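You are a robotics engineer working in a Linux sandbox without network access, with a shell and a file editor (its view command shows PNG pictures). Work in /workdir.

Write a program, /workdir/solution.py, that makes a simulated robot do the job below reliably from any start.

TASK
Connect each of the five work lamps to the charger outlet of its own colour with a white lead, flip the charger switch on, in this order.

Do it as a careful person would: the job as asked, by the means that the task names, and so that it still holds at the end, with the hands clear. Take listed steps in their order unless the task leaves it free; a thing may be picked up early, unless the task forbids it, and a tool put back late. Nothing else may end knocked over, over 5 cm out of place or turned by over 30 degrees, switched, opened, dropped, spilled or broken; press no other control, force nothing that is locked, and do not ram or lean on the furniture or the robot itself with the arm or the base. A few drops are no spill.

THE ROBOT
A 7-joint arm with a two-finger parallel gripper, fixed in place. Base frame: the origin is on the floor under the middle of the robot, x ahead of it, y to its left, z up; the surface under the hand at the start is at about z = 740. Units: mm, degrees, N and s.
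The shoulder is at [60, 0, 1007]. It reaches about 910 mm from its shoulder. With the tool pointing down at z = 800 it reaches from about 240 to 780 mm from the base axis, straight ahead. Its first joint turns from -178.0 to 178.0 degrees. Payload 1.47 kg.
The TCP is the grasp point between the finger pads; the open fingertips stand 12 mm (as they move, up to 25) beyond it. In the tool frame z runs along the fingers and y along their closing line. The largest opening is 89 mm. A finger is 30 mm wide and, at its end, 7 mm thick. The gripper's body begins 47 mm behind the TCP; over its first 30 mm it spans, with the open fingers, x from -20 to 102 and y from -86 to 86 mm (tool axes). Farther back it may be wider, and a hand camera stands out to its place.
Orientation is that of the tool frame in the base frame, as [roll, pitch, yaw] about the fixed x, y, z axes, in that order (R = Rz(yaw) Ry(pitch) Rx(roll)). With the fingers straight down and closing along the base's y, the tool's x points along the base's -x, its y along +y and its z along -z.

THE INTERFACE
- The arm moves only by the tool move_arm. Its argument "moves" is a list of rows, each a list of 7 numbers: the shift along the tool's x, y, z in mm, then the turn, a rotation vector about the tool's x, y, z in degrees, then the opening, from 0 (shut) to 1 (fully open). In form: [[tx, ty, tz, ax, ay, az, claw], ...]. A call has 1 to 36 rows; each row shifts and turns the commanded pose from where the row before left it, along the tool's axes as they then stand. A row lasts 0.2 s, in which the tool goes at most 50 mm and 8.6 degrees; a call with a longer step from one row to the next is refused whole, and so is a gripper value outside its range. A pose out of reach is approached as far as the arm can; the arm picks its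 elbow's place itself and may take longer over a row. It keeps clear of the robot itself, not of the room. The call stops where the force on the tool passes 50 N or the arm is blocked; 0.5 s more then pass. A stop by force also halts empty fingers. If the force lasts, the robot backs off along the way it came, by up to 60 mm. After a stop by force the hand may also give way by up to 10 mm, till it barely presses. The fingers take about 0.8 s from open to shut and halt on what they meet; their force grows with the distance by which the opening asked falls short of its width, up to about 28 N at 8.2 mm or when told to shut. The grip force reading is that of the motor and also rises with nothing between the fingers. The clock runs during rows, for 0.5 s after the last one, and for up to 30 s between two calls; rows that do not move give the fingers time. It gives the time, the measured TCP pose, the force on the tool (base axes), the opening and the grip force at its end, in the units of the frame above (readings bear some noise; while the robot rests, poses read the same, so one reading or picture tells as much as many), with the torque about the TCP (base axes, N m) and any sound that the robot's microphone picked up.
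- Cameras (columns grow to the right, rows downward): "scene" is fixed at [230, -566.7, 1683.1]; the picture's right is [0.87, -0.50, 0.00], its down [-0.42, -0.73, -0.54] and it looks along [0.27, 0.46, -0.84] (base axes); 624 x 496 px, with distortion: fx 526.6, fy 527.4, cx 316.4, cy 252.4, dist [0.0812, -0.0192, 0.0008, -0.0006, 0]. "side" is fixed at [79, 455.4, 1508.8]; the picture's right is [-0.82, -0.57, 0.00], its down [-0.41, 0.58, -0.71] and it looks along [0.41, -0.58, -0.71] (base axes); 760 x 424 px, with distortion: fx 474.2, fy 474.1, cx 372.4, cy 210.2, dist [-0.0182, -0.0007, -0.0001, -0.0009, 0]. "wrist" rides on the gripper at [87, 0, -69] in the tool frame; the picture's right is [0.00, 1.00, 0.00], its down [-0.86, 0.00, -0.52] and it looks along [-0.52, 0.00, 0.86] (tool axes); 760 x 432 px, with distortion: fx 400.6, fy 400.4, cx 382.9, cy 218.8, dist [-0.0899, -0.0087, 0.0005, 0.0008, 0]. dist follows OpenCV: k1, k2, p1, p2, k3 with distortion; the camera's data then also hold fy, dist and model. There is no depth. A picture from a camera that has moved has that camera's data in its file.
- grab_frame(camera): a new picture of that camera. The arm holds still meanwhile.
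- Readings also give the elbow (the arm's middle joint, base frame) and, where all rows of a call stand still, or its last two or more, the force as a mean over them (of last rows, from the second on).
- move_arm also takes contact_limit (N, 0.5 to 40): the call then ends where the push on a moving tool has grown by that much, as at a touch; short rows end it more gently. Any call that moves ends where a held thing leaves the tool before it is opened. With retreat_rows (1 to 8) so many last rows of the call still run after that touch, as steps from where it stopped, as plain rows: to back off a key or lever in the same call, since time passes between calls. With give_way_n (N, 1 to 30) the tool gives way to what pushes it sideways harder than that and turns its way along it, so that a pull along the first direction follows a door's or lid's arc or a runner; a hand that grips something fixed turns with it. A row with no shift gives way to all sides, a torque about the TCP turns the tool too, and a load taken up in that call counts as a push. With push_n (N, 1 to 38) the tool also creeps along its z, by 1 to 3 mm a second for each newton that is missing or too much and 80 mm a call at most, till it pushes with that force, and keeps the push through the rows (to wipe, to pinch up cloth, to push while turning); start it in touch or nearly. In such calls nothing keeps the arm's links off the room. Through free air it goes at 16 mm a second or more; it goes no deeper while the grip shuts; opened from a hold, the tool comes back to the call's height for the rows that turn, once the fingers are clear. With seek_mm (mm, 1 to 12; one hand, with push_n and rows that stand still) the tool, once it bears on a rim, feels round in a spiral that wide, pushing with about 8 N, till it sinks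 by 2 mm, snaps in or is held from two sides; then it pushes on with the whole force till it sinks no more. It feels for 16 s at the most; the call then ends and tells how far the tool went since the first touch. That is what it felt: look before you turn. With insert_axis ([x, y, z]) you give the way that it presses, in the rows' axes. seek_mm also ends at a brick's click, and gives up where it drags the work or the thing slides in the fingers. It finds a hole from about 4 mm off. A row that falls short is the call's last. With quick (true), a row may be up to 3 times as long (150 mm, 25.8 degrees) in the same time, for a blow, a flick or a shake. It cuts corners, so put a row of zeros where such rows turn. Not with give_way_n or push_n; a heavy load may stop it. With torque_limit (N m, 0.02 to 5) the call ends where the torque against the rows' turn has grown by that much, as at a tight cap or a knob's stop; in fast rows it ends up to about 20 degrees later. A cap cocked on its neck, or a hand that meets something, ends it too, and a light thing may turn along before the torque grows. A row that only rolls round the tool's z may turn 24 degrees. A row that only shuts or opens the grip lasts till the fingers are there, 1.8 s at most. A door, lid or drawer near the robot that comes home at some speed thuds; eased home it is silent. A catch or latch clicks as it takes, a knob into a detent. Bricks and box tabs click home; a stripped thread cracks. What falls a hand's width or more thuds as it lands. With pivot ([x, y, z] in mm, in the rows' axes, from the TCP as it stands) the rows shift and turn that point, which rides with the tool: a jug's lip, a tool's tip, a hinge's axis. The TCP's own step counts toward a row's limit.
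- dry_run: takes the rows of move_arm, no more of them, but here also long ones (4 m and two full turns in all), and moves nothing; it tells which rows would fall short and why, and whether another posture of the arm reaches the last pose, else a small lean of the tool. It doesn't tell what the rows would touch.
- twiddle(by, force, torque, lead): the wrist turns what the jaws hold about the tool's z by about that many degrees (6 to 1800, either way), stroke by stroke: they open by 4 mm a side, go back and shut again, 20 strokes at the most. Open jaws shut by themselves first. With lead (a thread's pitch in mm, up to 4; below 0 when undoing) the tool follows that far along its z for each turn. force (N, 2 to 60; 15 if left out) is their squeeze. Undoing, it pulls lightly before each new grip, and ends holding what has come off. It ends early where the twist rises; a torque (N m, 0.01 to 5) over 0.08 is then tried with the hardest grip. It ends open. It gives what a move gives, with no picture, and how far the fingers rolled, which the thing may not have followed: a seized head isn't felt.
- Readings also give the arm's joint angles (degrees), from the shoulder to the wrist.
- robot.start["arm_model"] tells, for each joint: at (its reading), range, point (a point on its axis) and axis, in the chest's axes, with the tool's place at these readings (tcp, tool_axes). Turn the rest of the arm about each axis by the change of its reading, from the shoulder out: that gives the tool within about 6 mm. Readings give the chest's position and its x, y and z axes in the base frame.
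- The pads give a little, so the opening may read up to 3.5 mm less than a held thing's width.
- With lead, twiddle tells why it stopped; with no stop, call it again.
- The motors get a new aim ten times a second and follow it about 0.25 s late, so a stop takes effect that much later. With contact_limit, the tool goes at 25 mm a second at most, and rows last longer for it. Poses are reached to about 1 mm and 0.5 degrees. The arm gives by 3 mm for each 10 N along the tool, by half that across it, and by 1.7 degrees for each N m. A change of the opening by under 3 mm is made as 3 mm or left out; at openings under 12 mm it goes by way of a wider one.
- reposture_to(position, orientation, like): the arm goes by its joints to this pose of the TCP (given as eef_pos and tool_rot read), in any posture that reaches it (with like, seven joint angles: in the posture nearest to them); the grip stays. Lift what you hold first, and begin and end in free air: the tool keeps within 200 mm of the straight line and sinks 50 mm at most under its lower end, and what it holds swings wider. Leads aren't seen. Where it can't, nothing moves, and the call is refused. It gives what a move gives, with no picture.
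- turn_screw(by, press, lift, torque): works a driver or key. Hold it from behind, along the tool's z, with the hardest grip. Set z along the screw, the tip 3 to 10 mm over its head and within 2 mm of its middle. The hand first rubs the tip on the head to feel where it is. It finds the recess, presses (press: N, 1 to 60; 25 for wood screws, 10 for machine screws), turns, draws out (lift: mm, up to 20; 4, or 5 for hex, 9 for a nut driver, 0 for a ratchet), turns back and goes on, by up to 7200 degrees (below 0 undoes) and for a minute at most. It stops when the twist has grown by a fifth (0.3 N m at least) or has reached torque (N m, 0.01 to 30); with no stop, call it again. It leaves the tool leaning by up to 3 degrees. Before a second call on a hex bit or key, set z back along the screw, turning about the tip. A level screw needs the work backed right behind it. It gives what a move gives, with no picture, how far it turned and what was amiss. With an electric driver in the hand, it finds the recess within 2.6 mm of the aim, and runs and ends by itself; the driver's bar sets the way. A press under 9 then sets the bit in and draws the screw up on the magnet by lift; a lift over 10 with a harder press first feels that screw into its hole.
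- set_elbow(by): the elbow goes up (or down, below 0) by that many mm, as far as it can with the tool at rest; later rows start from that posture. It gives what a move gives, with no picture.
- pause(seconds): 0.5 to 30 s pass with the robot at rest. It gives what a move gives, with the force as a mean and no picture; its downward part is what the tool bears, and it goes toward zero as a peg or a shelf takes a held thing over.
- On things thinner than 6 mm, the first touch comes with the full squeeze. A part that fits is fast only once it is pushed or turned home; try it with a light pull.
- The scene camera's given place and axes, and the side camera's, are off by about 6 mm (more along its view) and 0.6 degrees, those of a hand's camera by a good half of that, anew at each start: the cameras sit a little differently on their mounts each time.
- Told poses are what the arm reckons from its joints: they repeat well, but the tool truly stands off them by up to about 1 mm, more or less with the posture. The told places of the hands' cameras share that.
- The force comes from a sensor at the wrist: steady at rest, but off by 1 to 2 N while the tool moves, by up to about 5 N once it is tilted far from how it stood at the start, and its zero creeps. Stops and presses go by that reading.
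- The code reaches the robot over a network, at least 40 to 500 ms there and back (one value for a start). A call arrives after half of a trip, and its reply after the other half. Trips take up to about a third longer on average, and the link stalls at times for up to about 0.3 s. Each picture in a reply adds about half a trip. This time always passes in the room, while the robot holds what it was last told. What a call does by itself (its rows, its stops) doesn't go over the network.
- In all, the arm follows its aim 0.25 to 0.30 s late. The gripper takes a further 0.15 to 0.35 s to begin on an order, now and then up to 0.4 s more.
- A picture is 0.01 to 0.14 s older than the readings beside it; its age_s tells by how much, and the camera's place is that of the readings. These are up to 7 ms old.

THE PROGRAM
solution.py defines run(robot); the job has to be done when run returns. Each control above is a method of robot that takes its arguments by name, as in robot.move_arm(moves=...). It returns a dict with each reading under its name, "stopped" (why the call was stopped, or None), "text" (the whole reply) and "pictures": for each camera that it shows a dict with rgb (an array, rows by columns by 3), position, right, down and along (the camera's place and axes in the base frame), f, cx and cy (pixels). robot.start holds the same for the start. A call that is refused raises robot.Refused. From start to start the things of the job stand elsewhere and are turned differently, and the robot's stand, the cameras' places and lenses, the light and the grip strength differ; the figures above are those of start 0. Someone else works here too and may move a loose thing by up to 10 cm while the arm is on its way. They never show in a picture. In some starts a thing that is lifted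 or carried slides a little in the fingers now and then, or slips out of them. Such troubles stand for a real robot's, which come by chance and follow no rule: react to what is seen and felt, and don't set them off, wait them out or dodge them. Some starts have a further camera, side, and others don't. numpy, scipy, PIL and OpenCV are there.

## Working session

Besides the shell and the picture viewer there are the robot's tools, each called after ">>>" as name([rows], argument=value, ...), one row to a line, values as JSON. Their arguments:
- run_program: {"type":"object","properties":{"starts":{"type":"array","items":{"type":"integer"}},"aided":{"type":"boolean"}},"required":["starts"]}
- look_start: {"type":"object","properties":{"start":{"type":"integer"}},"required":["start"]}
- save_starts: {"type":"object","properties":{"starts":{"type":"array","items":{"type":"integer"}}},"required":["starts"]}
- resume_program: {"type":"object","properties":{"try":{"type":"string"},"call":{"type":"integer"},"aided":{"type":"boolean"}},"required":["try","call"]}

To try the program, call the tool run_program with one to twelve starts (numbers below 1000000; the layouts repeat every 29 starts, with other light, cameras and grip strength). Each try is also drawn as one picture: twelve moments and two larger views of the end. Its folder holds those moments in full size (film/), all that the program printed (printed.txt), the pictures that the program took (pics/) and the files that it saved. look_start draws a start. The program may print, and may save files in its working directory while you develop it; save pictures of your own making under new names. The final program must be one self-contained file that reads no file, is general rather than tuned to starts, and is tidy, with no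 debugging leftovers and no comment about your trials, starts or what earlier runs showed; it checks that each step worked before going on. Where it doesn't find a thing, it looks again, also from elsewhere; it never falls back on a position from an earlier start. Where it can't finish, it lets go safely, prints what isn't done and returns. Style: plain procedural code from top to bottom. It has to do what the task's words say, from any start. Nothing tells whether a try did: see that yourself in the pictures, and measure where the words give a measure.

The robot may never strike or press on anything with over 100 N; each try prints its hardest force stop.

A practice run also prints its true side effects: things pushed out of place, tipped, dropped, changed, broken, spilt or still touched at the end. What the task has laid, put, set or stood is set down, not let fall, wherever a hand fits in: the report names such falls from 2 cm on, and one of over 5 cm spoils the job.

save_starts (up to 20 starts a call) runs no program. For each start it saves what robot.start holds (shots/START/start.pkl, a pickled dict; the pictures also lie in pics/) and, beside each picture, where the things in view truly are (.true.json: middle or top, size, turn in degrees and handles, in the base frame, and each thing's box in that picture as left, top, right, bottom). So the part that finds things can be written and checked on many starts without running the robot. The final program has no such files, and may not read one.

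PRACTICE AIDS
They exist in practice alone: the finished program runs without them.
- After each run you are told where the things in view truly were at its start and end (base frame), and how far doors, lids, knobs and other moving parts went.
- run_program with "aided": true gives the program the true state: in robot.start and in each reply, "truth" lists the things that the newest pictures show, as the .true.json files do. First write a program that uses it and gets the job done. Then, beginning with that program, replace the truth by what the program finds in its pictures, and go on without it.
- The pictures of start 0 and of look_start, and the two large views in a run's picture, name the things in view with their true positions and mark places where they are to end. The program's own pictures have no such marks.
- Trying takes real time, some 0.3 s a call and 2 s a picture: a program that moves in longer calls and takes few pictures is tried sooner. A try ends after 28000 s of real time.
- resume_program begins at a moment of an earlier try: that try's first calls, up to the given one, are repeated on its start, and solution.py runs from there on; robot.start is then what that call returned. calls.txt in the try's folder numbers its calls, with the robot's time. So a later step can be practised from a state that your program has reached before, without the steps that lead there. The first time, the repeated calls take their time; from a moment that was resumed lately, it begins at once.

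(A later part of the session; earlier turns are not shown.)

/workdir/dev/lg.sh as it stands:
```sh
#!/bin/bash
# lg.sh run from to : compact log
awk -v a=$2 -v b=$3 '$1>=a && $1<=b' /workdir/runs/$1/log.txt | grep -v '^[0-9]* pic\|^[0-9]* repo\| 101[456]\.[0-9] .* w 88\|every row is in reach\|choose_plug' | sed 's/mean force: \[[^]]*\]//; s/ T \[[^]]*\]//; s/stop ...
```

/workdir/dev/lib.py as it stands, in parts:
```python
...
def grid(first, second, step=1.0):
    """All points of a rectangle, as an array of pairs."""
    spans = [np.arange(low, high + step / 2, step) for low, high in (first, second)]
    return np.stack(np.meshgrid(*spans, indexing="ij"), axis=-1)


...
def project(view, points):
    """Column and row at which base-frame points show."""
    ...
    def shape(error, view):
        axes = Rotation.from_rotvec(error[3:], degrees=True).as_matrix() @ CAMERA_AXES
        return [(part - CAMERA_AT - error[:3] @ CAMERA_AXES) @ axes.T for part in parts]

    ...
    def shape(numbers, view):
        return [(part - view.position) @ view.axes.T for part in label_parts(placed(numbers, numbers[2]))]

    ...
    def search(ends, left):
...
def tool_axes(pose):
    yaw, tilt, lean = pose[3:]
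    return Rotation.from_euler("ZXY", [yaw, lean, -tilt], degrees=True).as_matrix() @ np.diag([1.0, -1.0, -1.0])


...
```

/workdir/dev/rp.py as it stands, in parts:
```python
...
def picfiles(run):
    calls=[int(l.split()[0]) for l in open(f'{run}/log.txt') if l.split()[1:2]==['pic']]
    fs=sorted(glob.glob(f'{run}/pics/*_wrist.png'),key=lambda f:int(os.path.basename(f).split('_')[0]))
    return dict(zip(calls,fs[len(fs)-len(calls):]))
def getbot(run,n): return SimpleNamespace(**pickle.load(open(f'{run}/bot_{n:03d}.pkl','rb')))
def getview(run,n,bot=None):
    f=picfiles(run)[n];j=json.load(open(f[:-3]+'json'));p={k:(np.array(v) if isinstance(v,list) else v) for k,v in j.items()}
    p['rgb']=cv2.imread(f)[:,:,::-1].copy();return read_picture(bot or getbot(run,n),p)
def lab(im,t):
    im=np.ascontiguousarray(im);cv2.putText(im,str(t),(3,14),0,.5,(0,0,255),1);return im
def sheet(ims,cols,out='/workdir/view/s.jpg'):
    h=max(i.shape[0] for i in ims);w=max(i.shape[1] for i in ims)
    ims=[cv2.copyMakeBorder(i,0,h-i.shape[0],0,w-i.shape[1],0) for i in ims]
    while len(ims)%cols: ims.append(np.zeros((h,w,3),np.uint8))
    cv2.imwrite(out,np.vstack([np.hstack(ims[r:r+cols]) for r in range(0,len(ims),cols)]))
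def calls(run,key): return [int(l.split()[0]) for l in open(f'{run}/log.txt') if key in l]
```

```bash
cd /workdir; dev/lg.sh 013_start15 151 195; echo; dev/lg.sh 013_start23 153 170; echo; dev/lg.sh 013_start23 359 382
```

```text
154 move 6 t278 [ 534.5 -3.8 1015. 0.1 31.1 0. ] F [-0.3, 0.4, -0.1] w 88.8 j3 -25 j7 12 e 1297 
159 find_leads [[. . . .]] -> [L([<466.7 -258.4 h91.5 s0.96> <524.2 -242.4 h84.0 s0.78>] None c2 t174) L([<486.2 -5.9 h-112.5 s0.96> <445.2 11.1 h-114.0 s0.95>] None c2 t180)]
161 move 4 t292 [ 523.2 -248.4 831.5 -95.8 0.2 0. ] F [0.0, 0.1, 0.1] w 29.6 j3 -6 j7 66 e 1263 
162 look_at_plug [<524.2 -242.4 h84.0 s0.78> -96.0] -> [<526.2 -241.9 h84.0 s0.80> .]
163 dry would fall short: row 9 (row 9: the arm is stretched; short by 41.0 mm and 0.0 degrees; no clear posture reach
163 can_reach [[ 525.5 -247.9 766.5 -96. 0. 0. ] [ 525.5 -247.9 822. -96. 0. 0. ] [ 525.5 -247.9 822. -96. 0. 0. ] [ 645.3 -377.8 822. -179.9 0. 0. ] [ 645.3 -377.8 822. -179.9 0. 0. ] [ 645.3 -377.8 796. -179.
164 dry would fall short: row 9 (row 9: the arm is stretched; short by 20.0 mm and 0.0 degrees; no clear posture reach
164 can_reach [[ 525.5 -247.9 766.5 -96. 0. 0. ] [ 525.5 -247.9 822. -96. 0. 0. ] [ 525.5 -247.9 822. -96. 0. 0. ] [ 645.3 -375. 822. -179.9 0. 8. ] [ 645.3 -375. 822. -179.9 0. 8. ] [ 645.3 -375. 795.8 -179.9 
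165 dry would fall short: row 9 (row 9: the arm is stretched; short by 4.0 mm and 0.0 degrees; no clear posture reache
165 can_reach [[ 525.5 -247.9 766.5 -96. 0. 0. ] [ 525.5 -247.9 822. -96. 0. 0. ] [ 525.5 -247.9 822. -96. 0. 0. ] [ 645.3 -372.6 822. -179.9 0. 15. ] [ 645.3 -372.6 822. -179.9 0. 15. ] [ 645.3 -372.6 795.3 -1
167 move 3 t294 [ 525.8 -247.4 786.1 -95.7 0.2 0. ] F [0.0, 0.0, -0.1] w 22.8 j3 -5 j7 66 e 1248 
168 move 2 {'contact_limit': 6} t296 [ 526.1 -247.8 769.9 -95.8 0.2 0.1] F [0.0, 0.0, 0.6] w 22.8 j3 -5 j7 65 e 1242 
169 move 2 t298 [ 525.8 -247.7 770.5 -95.8 0.2 0. ] F [-1.2, 0.3, 1.7] w 12.4 j3 -5 j7 65 e 1242 
169 take_plug [<526.2 -241.9 h84.0 s0.80> . -96.0] -> [-5.9 0. 24.5]
170 move 19 t302 [ 672.3 -357.5 797.6 -179.6 -0. 21.2] F [0.0, 12.7, 0.4] w 12.4 j3 -29 j7 154 e 1130 
171 move 2 {'contact_limit': 8} t304 [ 682.7 -358.1 796.5 -179.6 0.1 21.2] F [-1.1, 13.0, 0.0] w 12.4 j3 -29 j7 154 e 1118 
172 find_hole [. <724.3 -377.6 h0.1>] -> None
173 move 2 {'contact_limit': 8} t305 [ 672.7 -357.8 798.1 -179.6 -0.1 21.2] F [0.7, 12.3, 0.1] w 12.4 j3 -30 j7 154 e 1130 
174 find_hole [. <724.3 -377.6 h0.1>] -> None
175 move 2 {'contact_limit': 8} t307 [ 678.6 -356.7 797.9 -179.7 0.1 21.6] F [-0.3, 9.1, 0.1] w 12.4 j3 -30 j7 154 e 1124 
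176 find_hole [. <724.3 -372.6 h0.1>] -> None
177 move 2 {'contact_limit': 8} t309 [ 681.1 -359.8 797.3 -179.5 -0. 20.9] F [-0.4, 16.7, 0.0] w 12.4 j3 -29 j7 153 e 1120 
178 find_hole [. <724.3 -382.6 h0.1>] -> None
178 push_home [[orange lamp] [-5.9 0. 24.5] -179.9 22.0] -> False
179 move 9 t312 [ 616.3 -359.4 788.1 -179.4 -0.6 -0.9] F [5.9, 16.5, 0.6] w 12.4 j3 -19 j7 137 e 1151 
180 move 2 {'contact_limit': 4} t313 [ 619.5 -353.5 770.2 -179.5 -0.8 -1.4] F [1.5, 6.4, 0.3] w 12.4 j3 -19 j7 137 e 1144 stopped in row 2: limit
180 lay_aside [[-5.9 0. 24.5] [ 614.3 -377.9] -179.9] -> None
181 move 2 t316 [ 622.2 -351.2 770.8 -179.4 -0.7 -1. ] F [-0.2, 0.0, -0.1] w 22.0 j3 -19 j7 137 e 1144 
182 move 7 t318 [ 620.1 -342.3 944. -178.9 -0.9 -2.7] F [7.2, 15.6, -13.1] w 20.4 j3 -21 j7 139 e 1189 
182 plug_in [<524.2 -242.4 h84.0 s0.78> [orange lamp]] -> False
184 move 2 t323 [ 596.8 -363.2 933.1 -109.9 -15.1 7.5] F [0.0, 0.2, -0.1] w 88.8 j3 -3 j7 62 e 1214 | 
186 move 16 t327 [ 534.9 -227.5 1018.9 -0.6 31.4 -1.2] F [-0.1, 0.3, -0.3] w 88.8 j3 -2 j7 -46 e 1305 
190 move 6 t331 [ 538.4 212.5 1011.2 -0.7 31.5 -1.2] F [-0.2, 0.0, -0.2] w 88.8 j3 60 j7 29 e 1295 
191 plug_seen_in [[. . . .] <724.1 -298.4 h0.1>] -> False
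191 find_leads [[. . . .]] -> [L([<684.3 -304.9 h0.0 s0.77>] ('purple', 'outlet') c10 t0) L([<466.3 -258.4 h91.5 s0.96> <628.3 -349.4 h10.5 s0.95>] None c8 t102) L([<485.8 -5.9 h-112.5 s0.96> <444.8 11.1 h-114.
193 move 4 t341 [ 677.7 -304.8 831.8 -179.9 -0.2 0. ] F [0.0, 0.3, 0.4] w 30.0 j3 -30 j7 142 e 1128 
194 look_at_plug [<684.3 -304.9 h0.0 s0.77> -180.0] -> [None .]
194 plug_in [<684.3 -304.9 h0.0 s0.77> [purple lamp]] -> False
195 move 4 t343 [ 677.9 -304.8 955.5 -179.9 -0.2 0. ] F [0.0, 0.2, 0.1] w 30.0 j3 -30 j7 146 e 1133 

161 find_leads [[. . . .]] -> [L([<594.6 65.9 h120.0 s0.56>] ('red', 'lamp') c3 t0) L([<441.1 15.9 h-70.5 s0.95> <400.1 -0.1 h-70.5 s0.93>] None c70 t-68) L([<479.1 -128.6 h78.0 s0.96> <436.1 -118.6 h78.0 s0.94
163 move 4 t340 [597.4 60.3 831.5 -59.9 -0.1 -0.3] F [0.2, 0.0, 0.1] w 30.1 j3 -4 j7 65 e 1256 
164 look_at_plug [<594.6 65.9 h120.0 s0.56> -60.0] -> [<593.1 69.9 h127.5 s0.52> .]
166 move 3 t343 [596.7 65.1 786.4 -52.5 -0. 0.1] F [0.0, -0.2, 0.4] w 22.9 j3 -2 j7 58 e 1242 
167 move 2 {'contact_limit': 6} t345 [598.2 65.4 777.6 -52.6 -0. 0.3] F [-0.9, 0.0, 2.9] w 22.9 j3 -2 j7 58 e 1239 stopped in row 2: limit
167 take_plug [<593.1 69.9 h127.5 s0.52> . -52.5] -> None
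168 move 2 t346 [598.4 65.6 777.6 -52.5 0.1 0.4] F [-0.2, -0.1, 2.9] w 22.9 j3 -2 j7 58 e 1239 
169 move 7 t348 [599.8 63.1 954.7 -52.5 0.1 0.4] F [0.0, -0.1, 0.2] w 22.9 j3 -3 j7 58 e 1278 
169 plug_in [<594.6 65.9 h120.0 s0.56> [red outlet]] -> False

364 move 6 t723 [ 536.2 45.3 1015. -0. 31. 0.1] F [0.8, -0.1, 0.2] w 88.7 j3 47 j7 -17 e 1284 
367 find_leads [[. . . .]] -> [L([<400.2 0.0 h-70.5 s0.93> <441.2 16.0 h-70.5 s0.82>] None c70 t-62) L([<547.7 -31.0 h25.5 s0.97>] ('red', 'lamp') c3 t0) L([<478.7 -128.5 h78.0 s0.95> <436.2 -118.0 h78.0 s0.95>
369 move 4 t735 [ 542.2 -33.4 831.9 -154.4 -0.1 0. ] F [0.1, -0.4, 0.4] w 29.4 j3 8 j7 152 e 1280 
370 look_at_plug [<547.7 -31.0 h25.5 s0.97> -154.5] -> [<549.2 -30.0 h25.5 s0.96> .]
372 move 3 t738 [ 543.2 -32.5 782.4 -154.4 -0.1 0. ] F [0.3, -0.2, 0.0] w 22.9 j3 7 j7 153 e 1265 
373 move 2 {'contact_limit': 6} t740 [ 543.7 -32.6 766. -154.4 -0.1 0. ] F [0.4, 0.1, 0.2] w 22.9 j3 6 j7 154 e 1259 
374 move 2 t742 [ 543.7 -32.6 766.2 -154.4 -0.1 0. ] F [0.5, 0.0, 0.4] w 12.1 j3 6 j7 154 e 1259 
374 take_plug [<549.2 -30.0 h25.5 s0.96> . -154.5] -> [-6.1 0. 20.2]
375 move 14 t746 [ 668. -109.5 796. -179.8 -0. 0.1] F [0.4, -0.5, 0.0] w 12.1 j3 1 j7 170 e 1199 
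376 move 2 {'contact_limit': 8} t747 [ 679. -108.7 796.1 -179.8 -0. 0.1] F [0.4, -0.4, -0.2] w 12.1 j3 1 j7 170 e 1191 
377 find_hole [. <725.0 -109.0 h0.1>] -> <724.5 -108.4 h0.1 s0.90>
377 plug_shift -> -2.5
378 move 3 t750 [ 693.4 -108.4 795.8 -179.8 -0. 0.1] F [0.2, -0.2, 0.3] w 12.1 j3 1 j7 171 e 1179 
379 move 8 {'contact_limit': 22} t752 [ 705.4 -108.9 796.7 -179.7 0.2 -0.2] F [3.3, -0.5, 0.0] w 12.1 j3 1 j7 170 e 1167 stopped in row 7: limit
380 move 5 {'push_n': 20} t755 [ 707.8 -108.9 797.7 -180. 3.3 -0.4] F [-0.2, -0.2, 0.7] w 12.1 j3 0 j7 171 e 1152 | the tool went since the first touch: [2.2, 0.1, 0.9] | heard: snap | stopped in row 5: it sank
380 push_home [[red outlet] [-6.1 0. 20.2] -179.9 0.0] -> True
381 move 2 t756 [ 707.8 -108.9 797.7 -180. 3.3 -0.4] F [0.3, -0.2, 0.4] w 22.0 j3 0 j7 171 e 1152 
382 move 6 t759 [ 713.6 -109.7 955.4 -180. 3.3 -0.4] F [0.6, -0.5, 0.1] w 22.0 j3 -1 j7 170 e 1165 
382 plug_in [<547.7 -31.0 h25.5 s0.97> [red outlet]] -> True
```

```bash
cd /workdir/dev; cat > t.py <<'E'
from rp import *
ims=[]
for r,ns in (('013_start4',(69,109)),('013_start11',(88,306,332)),('013_start15',(162,)),('013_start23',(164,)),('013_start11',(315,))):
    r='/workdir/runs/'+r
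    pf=picfiles(r)
    for n in ns:
        n=min(pf,key=lambda k:abs(k-n))
        ims.append(lab(cv2.resize(cv2.imread(pf[n]),None,fx=.8,fy=.8),r[-7:]+' %d'%n))
sheet(ims,3)
E
python t.py
```

```text
(no output)
```

View /workdir/view/s.jpg

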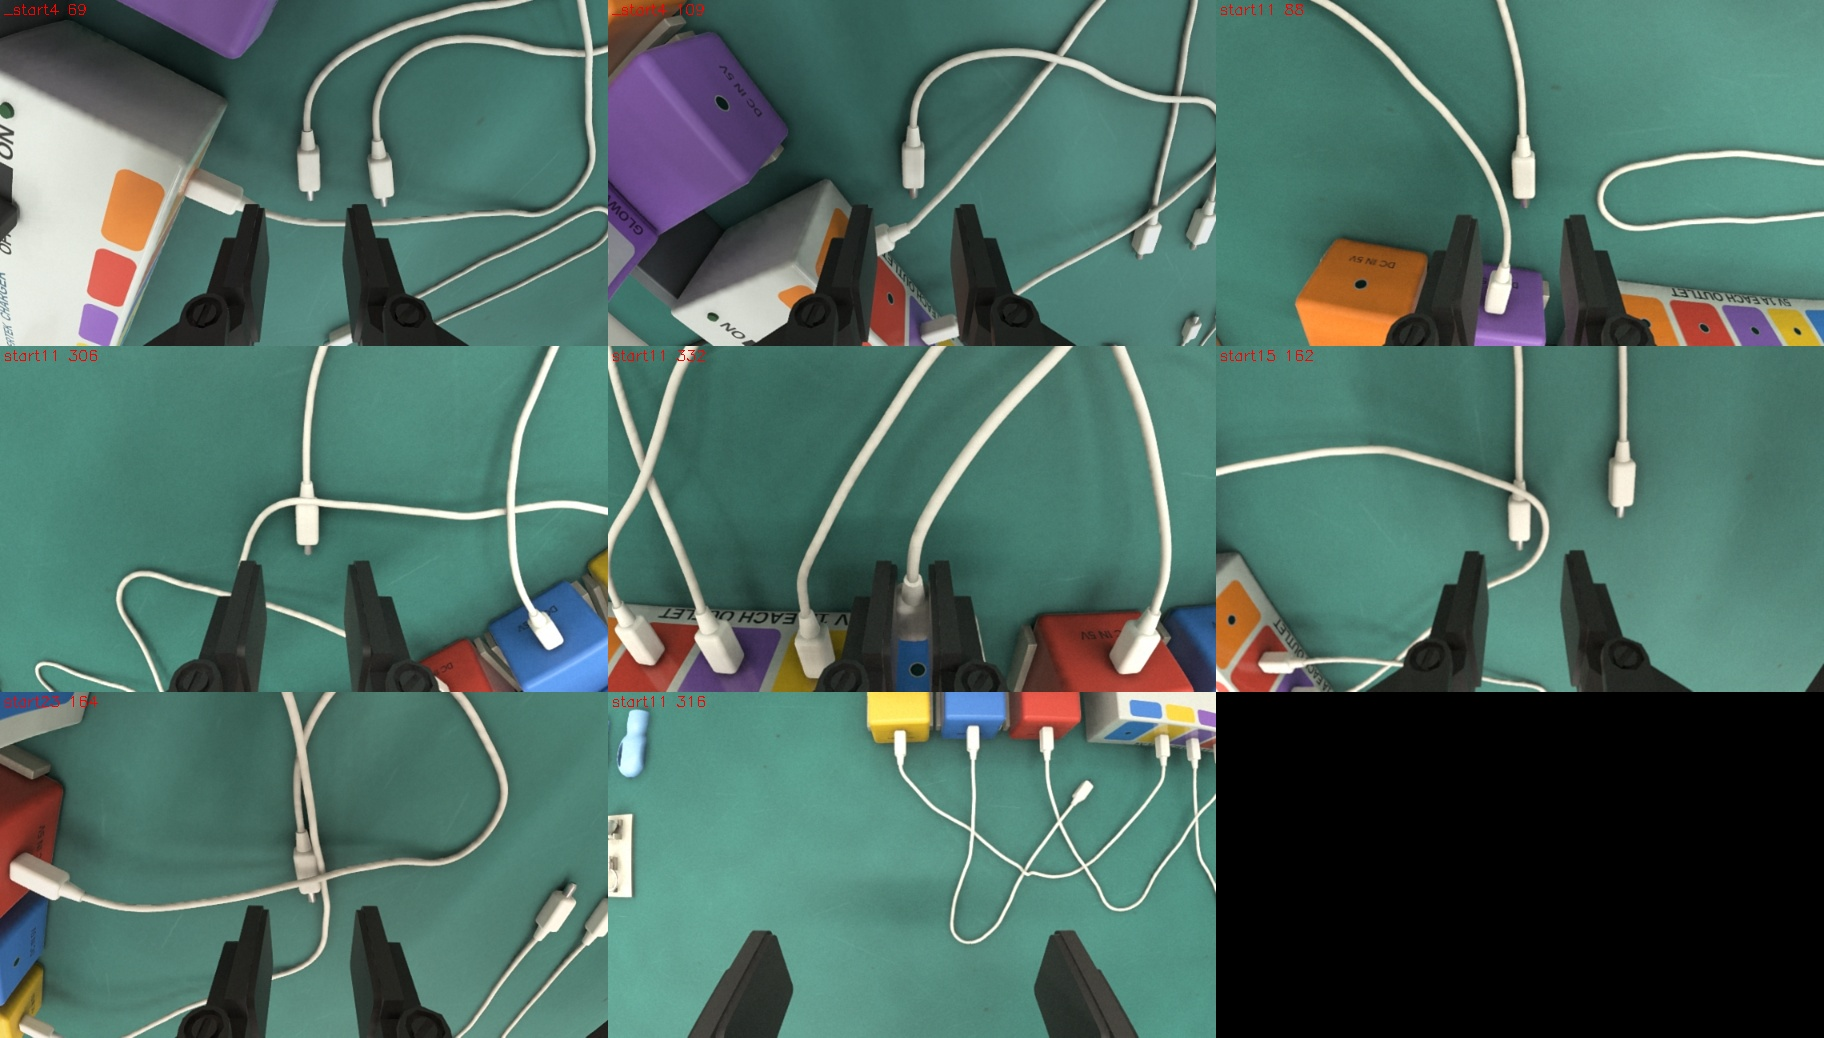

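```bash
cd /workdir; dev/lg.sh 013_start11 343 405 | grep -v 'w 88\|w 30\.\|w 23\.\|w 22'; echo; dev/lg.sh 013_start11 660 742 | grep 'find_leads\|look_at\|take_plug\|find_hole\|limit\|push_n' | cut -c1-250 | head -24
```

```text
351 find_leads [[. . . .]] -> [L([<409.2 -253.7 h96.0 s0.81> <425.7 -260.2 h109.5 s0.71>] None c2 t192) L([<453.7 -38.7 h-52.5 s0.90>] ('blue', 'lamp') c16 t0)]
354 look_at_plug [<453.7 -38.7 h-52.5 s0.90> 127.5] -> [<454.7 -38.7 h-51.0 s0.94> .]
358 move 2 t693 [450.6 -34.1 766.2 129.1 -0.1 0.1] F [-0.5, -0.1, 0.4] w 16.8 j3 -2 j7 -134 e 1288 | 
358 take_plug [<454.7 -38.7 h-51.0 s0.94> . 129.0] -> None
360 plug_in [<453.7 -38.7 h-52.5 s0.90> [blue outlet]] -> False
369 find_leads [[. . . .]] -> [L([<409.2 -253.6 h94.5 s0.81> <425.2 -260.1 h109.5 s0.69>] None c2 t194) L([<453.2 -39.1 h-54.0 s0.89>] ('blue', 'lamp') c19 t0)]
371 move 4 t718 [449.5 -34.4 831.5 126. 0.1 -0.2] F [-0.5, 0.1, 0.1] w 29.6 j3 -1 j7 -131 e 1301 
372 look_at_plug [<453.2 -39.1 h-54.0 s0.89> 126.0] -> [<454.2 -39.1 h-52.5 s0.93> .]
375 move 2 t723 [450.3 -34.6 766.3 127.7 -0.2 0. ] F [-0.4, 0.1, 0.5] w 16.8 j3 -1 j7 -133 e 1288 | 
375 take_plug [<454.2 -39.1 h-52.5 s0.93> . 127.5] -> None
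382 move 2 t735 [439.7 2.3 770.4 40.9 -0.1 0. ] F [-0.2, -0.2, 0.3] w 0.0 j3 0 j7 -40 e 1292 | 
383 move 2 t736 [438.7 1.8 780.7 40.9 -0.1 0. ] F [0.0, -0.2, 0.1] w 0.0 j3 0 j7 -40 e 1295 
384 move 4 {'contact_limit': 5} t741 [352.4 47.3 780.9 40.9 -0.1 0. ] F [-0.6, 0.2, 0.0] w 0.0 j3 5 j7 -33 e 1305 
385 move 2 {'contact_limit': 4} t743 [352.2 48.2 768.6 40.9 -0.2 0. ] F [-0.1, 0.0, 0.2] w 0.0 j3 5 j7 -32 e 1304 
387 draw_out [<453.2 -39.1 h-54.0 s0.89>] -> None
387 shift_plug [<453.2 -39.1 h-54.0 s0.89>] -> None
387 plug_in [<453.2 -39.1 h-54.0 s0.89> [blue outlet]] -> False
396 find_leads [[. . . .]] -> [L([<409.1 -253.7 h94.5 s0.81> <425.6 -260.2 h109.5 s0.70>] None c2 t196) L([<454.1 -36.2 h-49.5 s0.91>] ('blue', 'lamp') c16 t0)]
399 look_at_plug [<454.1 -36.2 h-49.5 s0.91> 130.5] -> [<455.1 -35.7 h-48.0 s0.93> .]
403 move 2 t770 [451. -31.4 766.8 132.1 0.2 0. ] F [-0.3, 0.0, 0.2] w 16.8 j3 -3 j7 -138 e 1288 | 
403 take_plug [<455.1 -35.7 h-48.0 s0.93> . 132.0] -> None
405 plug_in [<454.1 -36.2 h-49.5 s0.91> [blue outlet]] -> False

666 find_leads [[. . . .]] -> [L([<409.3 -253.8 h94.5 s0.81> <425.8 -260.8 h109.5 s0.71>] None c2 t194)]
669 look_at_plug [<425.8 -260.8 h109.5 s0.71> -70.5] -> [<424.3 -257.3 h109.5 s0.70> .]
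672 move 2 {'contact_limit': 6} t1224 [ 426.3 -263.1 776.9 -70.5 -0. -0.2] F [-0.8, 0.5, 1.1] w 23.2 j3 -1 j7 35 e 1275 | stopped in row 2: limit
672 take_plug [<424.3 -257.3 h109.5 s0.70> . -70.5] -> None
683 find_leads [[. . . .]] -> [L([<409.4 -253.6 h94.5 s0.82> <425.9 -260.1 h109.5 s0.69>] None c2 t194)]
686 look_at_plug [<409.4 -253.6 h94.5 s0.82> -85.5] -> [<408.4 -250.1 h93.0 s0.82> .]
689 move 2 {'contact_limit': 6} t1250 [ 409.4 -255.7 777. -86.7 0.2 0. ] F [-0.6, 0.0, 0.1] w 22.8 j3 0 j7 51 e 1281 | stopped in row 2: limit
689 take_plug [<408.4 -250.1 h93.0 s0.82> . -87.0] -> None
700 find_leads [[. . . .]] -> [L([<409.2 -253.4 h94.5 s0.81> <426.2 -260.4 h109.5 s0.70>] None c2 t192)]
703 look_at_plug [<426.2 -260.4 h109.5 s0.70> -70.5] -> [<424.7 -258.4 h109.5 s0.68> .]
706 move 2 {'contact_limit': 6} t1277 [ 426.9 -264.1 777.1 -70.4 0.1 -0.3] F [-0.6, 0.3, 0.8] w 22.8 j3 1 j7 36 e 1274 | stopped in row 2: limit
706 take_plug [<424.7 -258.4 h109.5 s0.68> . -70.5] -> None
717 find_leads [[. . . .]] -> [L([<409.1 -253.8 h94.5 s0.82> <425.6 -259.8 h109.5 s0.69>] None c2 t196)]
720 look_at_plug [<409.1 -253.8 h94.5 s0.82> -85.5] -> [<408.1 -250.8 h94.5 s0.83> .]
723 move 2 {'contact_limit': 6} t1306 [ 409.1 -257.6 777.2 -85.5 -0.1 0.1] F [-0.3, -0.1, 0.2] w 22.8 j3 -1 j7 48 e 1280 | stopped in row 2: limit
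723 take_plug [<408.1 -250.8 h94.5 s0.83> . -85.5] -> None
734 find_leads [[. . . .]] -> [L([<409.0 -254.1 h96.0 s0.82> <426.0 -260.1 h109.5 s0.71>] None c2 t194)]
737 look_at_plug [<426.0 -260.1 h109.5 s0.71> -70.5] -> [<424.5 -257.6 h109.5 s0.69> .]
740 move 2 {'contact_limit': 6} t1334 [ 426.9 -263.2 776.9 -70.5 -0.2 -0.2] F [-0.5, 0.5, 0.4] w 22.8 j3 1 j7 35 e 1274 | stopped in row 2: limit
740 take_plug [<424.5 -257.6 h109.5 s0.69> . -70.5] -> None
```

```bash
cd /workdir; dev/lg.sh 013_start23 204 229; dev/lg.sh 013_start23 341 358; cd dev; cat > t.py <<'E'
from rp import *
r='/workdir/runs/013_start23'
ms=sorted(glob.glob(r+'/map_*.png'))
ims=[lab(cv2.imread(m)[:330,:620],m[-7:]) for m in ms if 130<int(m[-7:-4])<375]
sheet([ims[i] for i in (0,1,4,5,7,9,11,12,13) if i<len(ims)],3)
E
python t.py
```

```text
212 find_leads [[. . . .]] -> [L([<595.1 67.1 h129.0 s0.54>] ('red', 'lamp') c3 t0) L([<400.1 0.1 h-70.5 s0.94> <441.1 16.1 h-70.5 s0.96>] None c70 t-252) L([<478.6 -128.9 h78.0 s0.96> <435.6 -118.4 h78.0 s0.94
214 move 4 t430 [598.6 61.9 831.3 -51.1 -0.1 -0. ] F [0.1, 0.3, 0.4] w 30.1 j3 -2 j7 57 e 1256 
215 look_at_plug [<595.1 67.1 h129.0 s0.54> -51.0] -> [<594.1 69.6 h129.0 s0.52> .]
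216 move 3 t432 [597.4 65.2 785.8 -51.1 -0.1 -0. ] F [0.0, 0.3, 0.3] w 22.9 j3 -2 j7 57 e 1242 
217 move 2 {'contact_limit': 6} t434 [598.7 65.4 776.6 -51.1 -0.1 -0. ] F [-0.4, 0.1, 2.8] w 22.9 j3 -2 j7 57 e 1238 stopped in row 2: limit
217 take_plug [<594.1 69.6 h129.0 s0.52> . -51.0] -> None
218 move 2 t435 [598.7 65.4 776.5 -51.1 -0.1 -0. ] F [-0.1, 0.4, 2.4] w 22.9 j3 -2 j7 57 e 1238 
219 move 7 t438 [599.6 63.2 954.8 -51. -0.1 0.1] F [0.1, -0.5, 0.0] w 22.9 j3 -2 j7 57 e 1277 
221 move 4 t441 [630. -10.3 830.3 -99.8 -0.1 -0.1] F [0.2, 0.3, 0.4] w 30.1 j3 -4 j7 97 e 1241 
222 move 3 t443 [630.1 -10.1 781.4 -99.8 -0.1 -0.1] F [0.1, 0.2, 0.3] w 22.9 j3 -3 j7 97 e 1224 
223 move 2 {'contact_limit': 6} t445 [631.1 -11. 768.6 -99.8 -0.2 0.2] F [0.0, -0.4, 5.5] w 22.9 j3 -3 j7 97 e 1219 
224 move 2 t447 [ 632.2 -11.6 768.5 -100. -0. 0.2] F [2.8, -0.9, 3.6] w 0.0 j3 -4 j7 97 e 1219 
225 move 2 t448 [ 630. -10.3 780.2 -100. -0. 0. ] F [0.1, 0.1, 0.3] w 0.0 j3 -4 j7 97 e 1224 
226 move 3 {'contact_limit': 5} t452 [ 579.8 -55.7 780.9 -100. -0. 0. ] F [0.2, -0.2, 0.2] w 0.0 j3 -5 j7 92 e 1248 
227 move 2 {'contact_limit': 4} t454 [ 580. -55.6 768.7 -100. -0. 0. ] F [0.3, 0.0, 0.4] w 0.0 j3 -5 j7 91 e 1244 
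228 move 2 t455 [ 580. -55.7 768.8 -100. -0. 0. ] F [0.2, -0.2, 0.7] w 22.0 j3 -5 j7 91 e 1244 
229 move 7 t458 [ 579. -58.2 955.4 -100. 0.1 -0.1] F [0.1, 0.2, 0.0] w 22.0 j3 -7 j7 93 e 1285 
229 draw_out [<595.1 67.1 h129.0 s0.54>] -> None
229 shift_plug [<595.1 67.1 h129.0 s0.54>] -> None
229 plug_in [<595.1 67.1 h129.0 s0.54> [red outlet]] -> False
341 find_leads [[. . . .]] -> [L([<633.6 15.7 h57.0 s0.91>] ('red', 'lamp') c3 t0) L([<441.1 16.2 h-70.5 s0.95> <399.6 0.2 h-70.5 s0.94>] None c70 t-78) L([<436.1 -118.3 h78.0 s0.94> <479.1 -128.8 h78.0 s0.96>]
343 move 4 t681 [ 630. 10.8 831.4 -123. -0. -0.1] F [0.2, -0.2, 0.3] w 30.4 j3 -4 j7 123 e 1241 
344 look_at_plug [<633.6 15.7 h57.0 s0.91> -123.0] -> [<634.6 17.2 h57.0 s0.90> .]
345 move 3 t683 [ 631.3 12.9 785.3 -123. 0.1 -0.1] F [0.3, -0.2, 0.4] w 23.2 j3 -4 j7 122 e 1225 
346 move 2 {'contact_limit': 6} t685 [ 633.7 12.1 776.6 -122.9 -0.1 0.2] F [-0.1, 0.0, 2.5] w 23.2 j3 -4 j7 122 e 1221 stopped in row 2: limit
346 take_plug [<634.6 17.2 h57.0 s0.90> . -123.0] -> None
347 move 2 t687 [ 633.4 11.3 777.5 -123. -0.3 0.3] F [-0.1, -0.6, 4.0] w 21.7 j3 -4 j7 122 e 1222 
348 move 7 t688 [ 630.7 9.5 851.5 -123. -0.2 0.3] F [0.2, -0.3, 0.3] w 21.7 j3 -5 j7 122 e 1247 stopped in row 4: the held thing left the tool
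350 move 4 t692 [ 606.9 -24. 830.7 -122.9 0.1 -0.1] F [0.1, -0.5, 0.7] w 29.4 j3 -6 j7 118 e 1253 
351 move 3 t693 [ 607.4 -24. 781.9 -123. -0. -0.1] F [0.0, 0.0, 0.3] w 22.3 j3 -4 j7 118 e 1237 
352 move 2 {'contact_limit': 6} t695 [ 608. -24.9 769. -123. 0.1 -0.2] F [0.1, -0.1, 1.6] w 22.3 j3 -4 j7 118 e 1231 stopped in row 2: limit
353 move 2 t697 [ 607.9 -24.9 769. -123. 0.1 -0.1] F [0.4, -0.1, 0.6] w 0.9 j3 -4 j7 118 e 1231 
354 move 2 t698 [ 606.9 -24.3 779.9 -123. -0. 0. ] F [0.3, 0.2, -0.1] w 0.9 j3 -4 j7 118 e 1236 
355 move 4 {'contact_limit': 5} t704 [ 510.7 -66. 780.5 -123. -0.1 0.1] F [0.1, -0.3, 0.2] w 0.9 j3 -6 j7 112 e 1275 
356 move 2 {'contact_limit': 4} t706 [ 510.9 -66. 768.3 -123. -0.1 0.1] F [1.0, -0.3, 1.5] w 0.9 j3 -6 j7 112 e 1270 stopped in row 2: limit
357 move 2 t708 [ 511. -66.2 768.8 -123. -0. 0.1] F [1.2, -1.0, 1.8] w 22.0 j3 -6 j7 112 e 1271 
358 move 7 t710 [ 509.2 -68.5 955. -123. -0.1 0.1] F [0.3, -0.1, 0.2] w 22.0 j3 -8 j7 115 e 1302 
358 draw_out [<633.6 15.7 h57.0 s0.91>] -> None
358 shift_plug [<633.6 15.7 h57.0 s0.91>] -> None
358 plug_in [<633.6 15.7 h57.0 s0.91> [red outlet]] -> False
```

View /workdir/view/s.jpg

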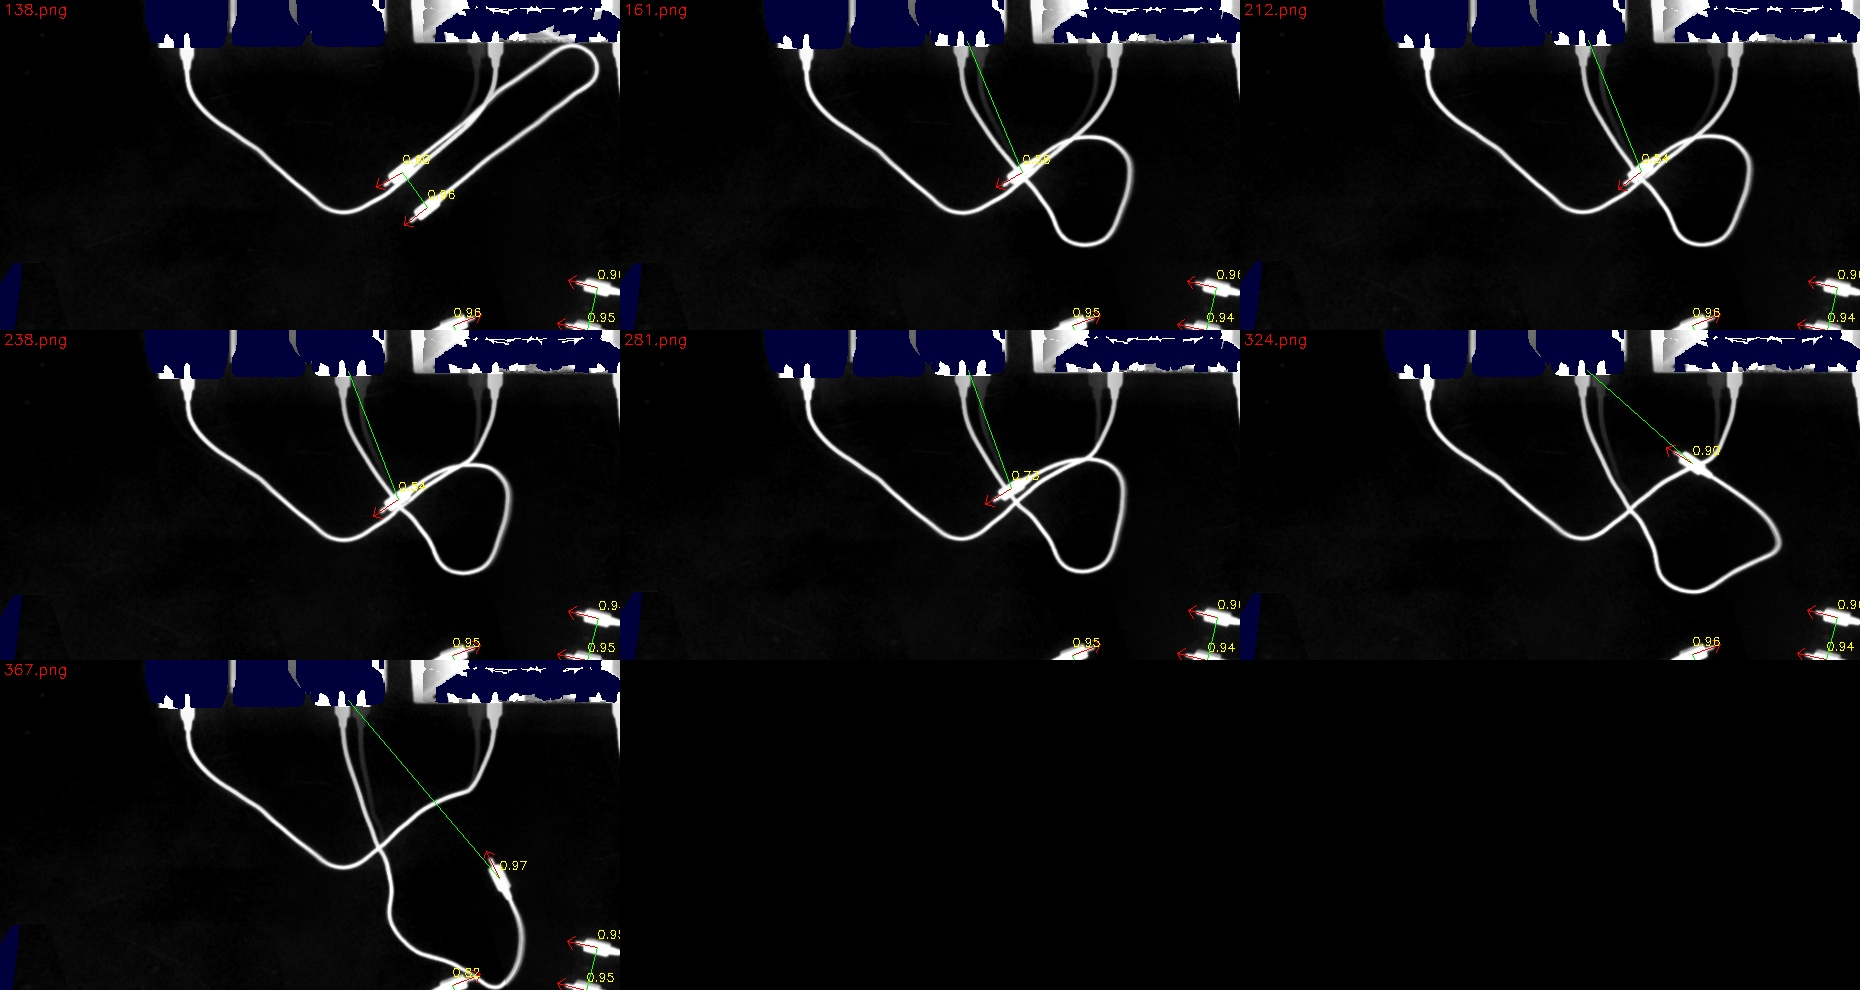

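```bash
cd /workdir; dev/lg.sh 013_start11 376 383;  cd dev; cat > t.py <<'E'
from rp import *
ims=[]
for r,ns in (('013_start11',(332,198,221,290)),('013_start23',(377,54)),('013_start1',(30,53))):
    r='/workdir/runs/'+r
    pf=picfiles(r)
    for n in ns:
        n=min(calls(r,'find_hole'),key=lambda k:abs(k-n))
        ims.append(lab(cv2.resize(cv2.imread(pf[n])[250:432,330:435],None,fx=2.2,fy=2.2,interpolation=cv2.INTER_CUBIC),r[-7:]+' %d'%n))
r='/workdir/runs/013_start11';pf=picfiles(r)
for n in (325,354,372,669):
    ims.append(lab(cv2.resize(cv2.imread(pf[n])[120:302,330:435],None,fx=2.2,fy=2.2,interpolation=cv2.INTER_CUBIC),r[-7:]+' %d'%n))
sheet(ims,6)
E
python t.py
```

```text
376 move 2 t724 [450.2 -34.6 766.3 127.7 -0.2 0. ] F [-0.4, 0.1, 0.5] w 22.4 j3 -1 j7 -133 e 1288 | 
377 move 7 t726 [448.3 -32. 954.7 127.7 -0.2 0. ] F [0.1, -0.5, 0.3] w 22.4 j3 -1 j7 -132 e 1304 
379 move 4 t731 [438.9 1.5 830.8 40.9 -0.1 0. ] F [-0.5, -0.1, 0.0] w 30.4 j3 0 j7 -40 e 1303 
380 move 3 t732 [438.9 1.6 781.2 40.9 -0.1 0. ] F [-0.2, 0.0, -0.1] w 23.2 j3 0 j7 -40 e 1295 
381 move 2 {'contact_limit': 6} t734 [439.7 2.3 770.4 40.9 -0.2 0. ] F [-0.5, -0.2, 0.6] w 23.2 j3 0 j7 -40 e 1292 | stopped in row 2: limit
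382 move 2 t735 [439.7 2.3 770.4 40.9 -0.1 0. ] F [-0.2, -0.2, 0.3] w 0.0 j3 0 j7 -40 e 1292 | 
383 move 2 t736 [438.7 1.8 780.7 40.9 -0.1 0. ] F [0.0, -0.2, 0.1] w 0.0 j3 0 j7 -40 e 1295 
```

View /workdir/view/s.jpg

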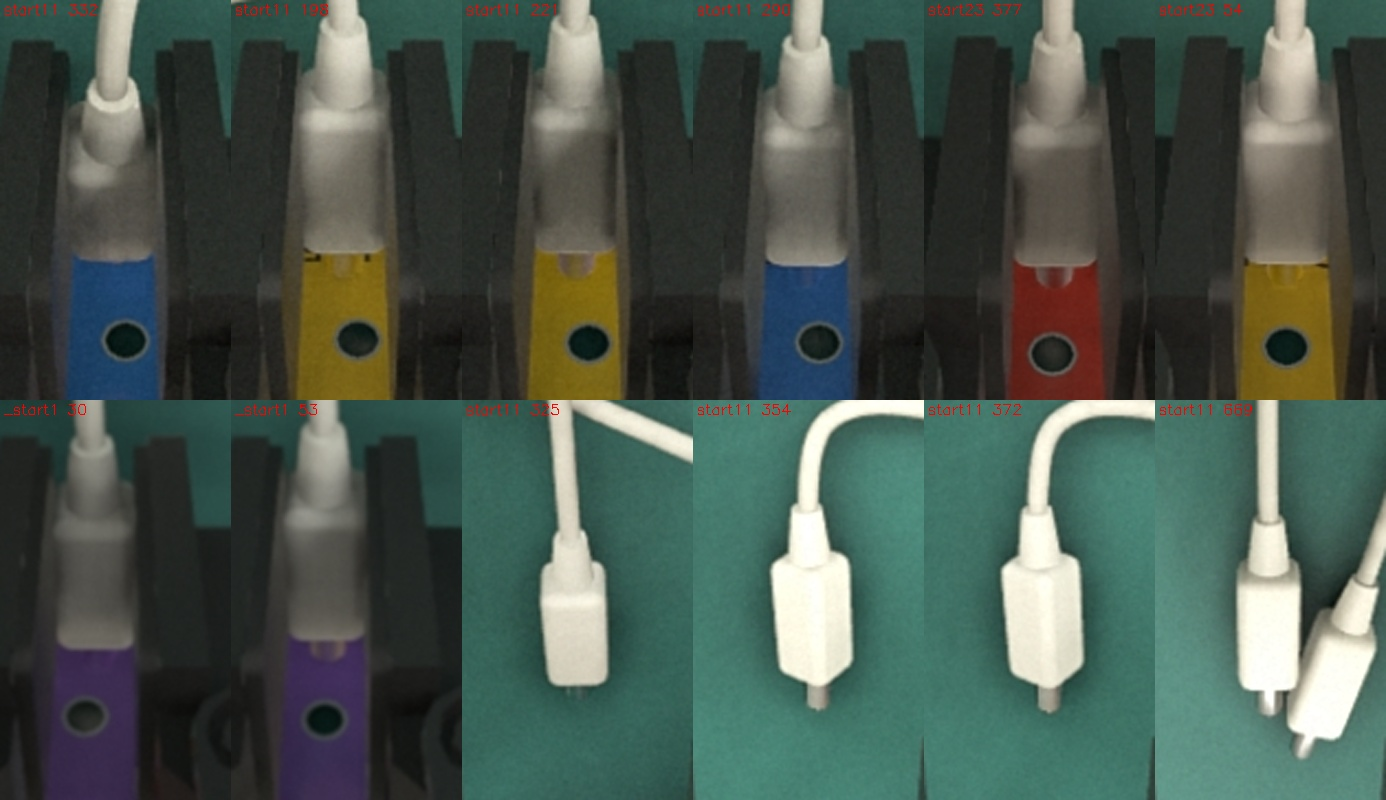

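```bash
cd /workdir/dev
cat > t.py <<'E'
from rp import *
ims=[]
for r,n in (('013_start11',325),('013_start11',332)):
    r='/workdir/runs/'+r
    v=getview(r,n);b=getbot(r,n)
    l=[x for x in open(r+'/log.txt') if x.startswith('%d move'%(n-1))][0]
    pose=np.array(re.search(r't\d+ \[([^\]]*)\]',l).group(1).split(),float)
    g=grid((-50,30),(-70,70),.2)
    pts=np.dstack([np.full(g.shape[:2],15.),g[...,1],g[...,0]])
    c,rw=project(v,pose[:3]+pts@tool_axes(pose).T)
    im=cv2.remap(v.picture['rgb'][:,:,::-1].copy(),np.float32(c),np.float32(rw),1)
    im=np.uint8(255*(im/255.)**.6)
    for z in range(-50,31,10): cv2.line(im,(0,(z+50)*5),(700,(z+50)*5),(0,255,255),1); cv2.putText(im,str(z),(0,(z+50)*5),0,.4,(0,0,255))
    for y in range(-70,71,10): cv2.line(im,((y+70)*5,0),((y+70)*5,400),(0,255,255),1); cv2.putText(im,str(y),((y+70)*5,395),0,.4,(0,0,255))
    ims.append(im)
sheet(ims,2)
E
python t.py; ls ../runs/013_start3/film; python -c "
import cv2;print(cv2.imread('/workdir/runs/013_start3/film/01_44s.png' if 0 else __import__('glob').glob('/workdir/runs/013_start3/film/01*')[0]).shape)"
```

```text
00_0s.png
01_39s.png
02_81s.png
03_110s.png
04_156s.png
05_226s.png
06_321s.png
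07_447s.png
08_623s.png
09_729s.png
10_853s.png
11_949s.png
(400, 640, 3)
```

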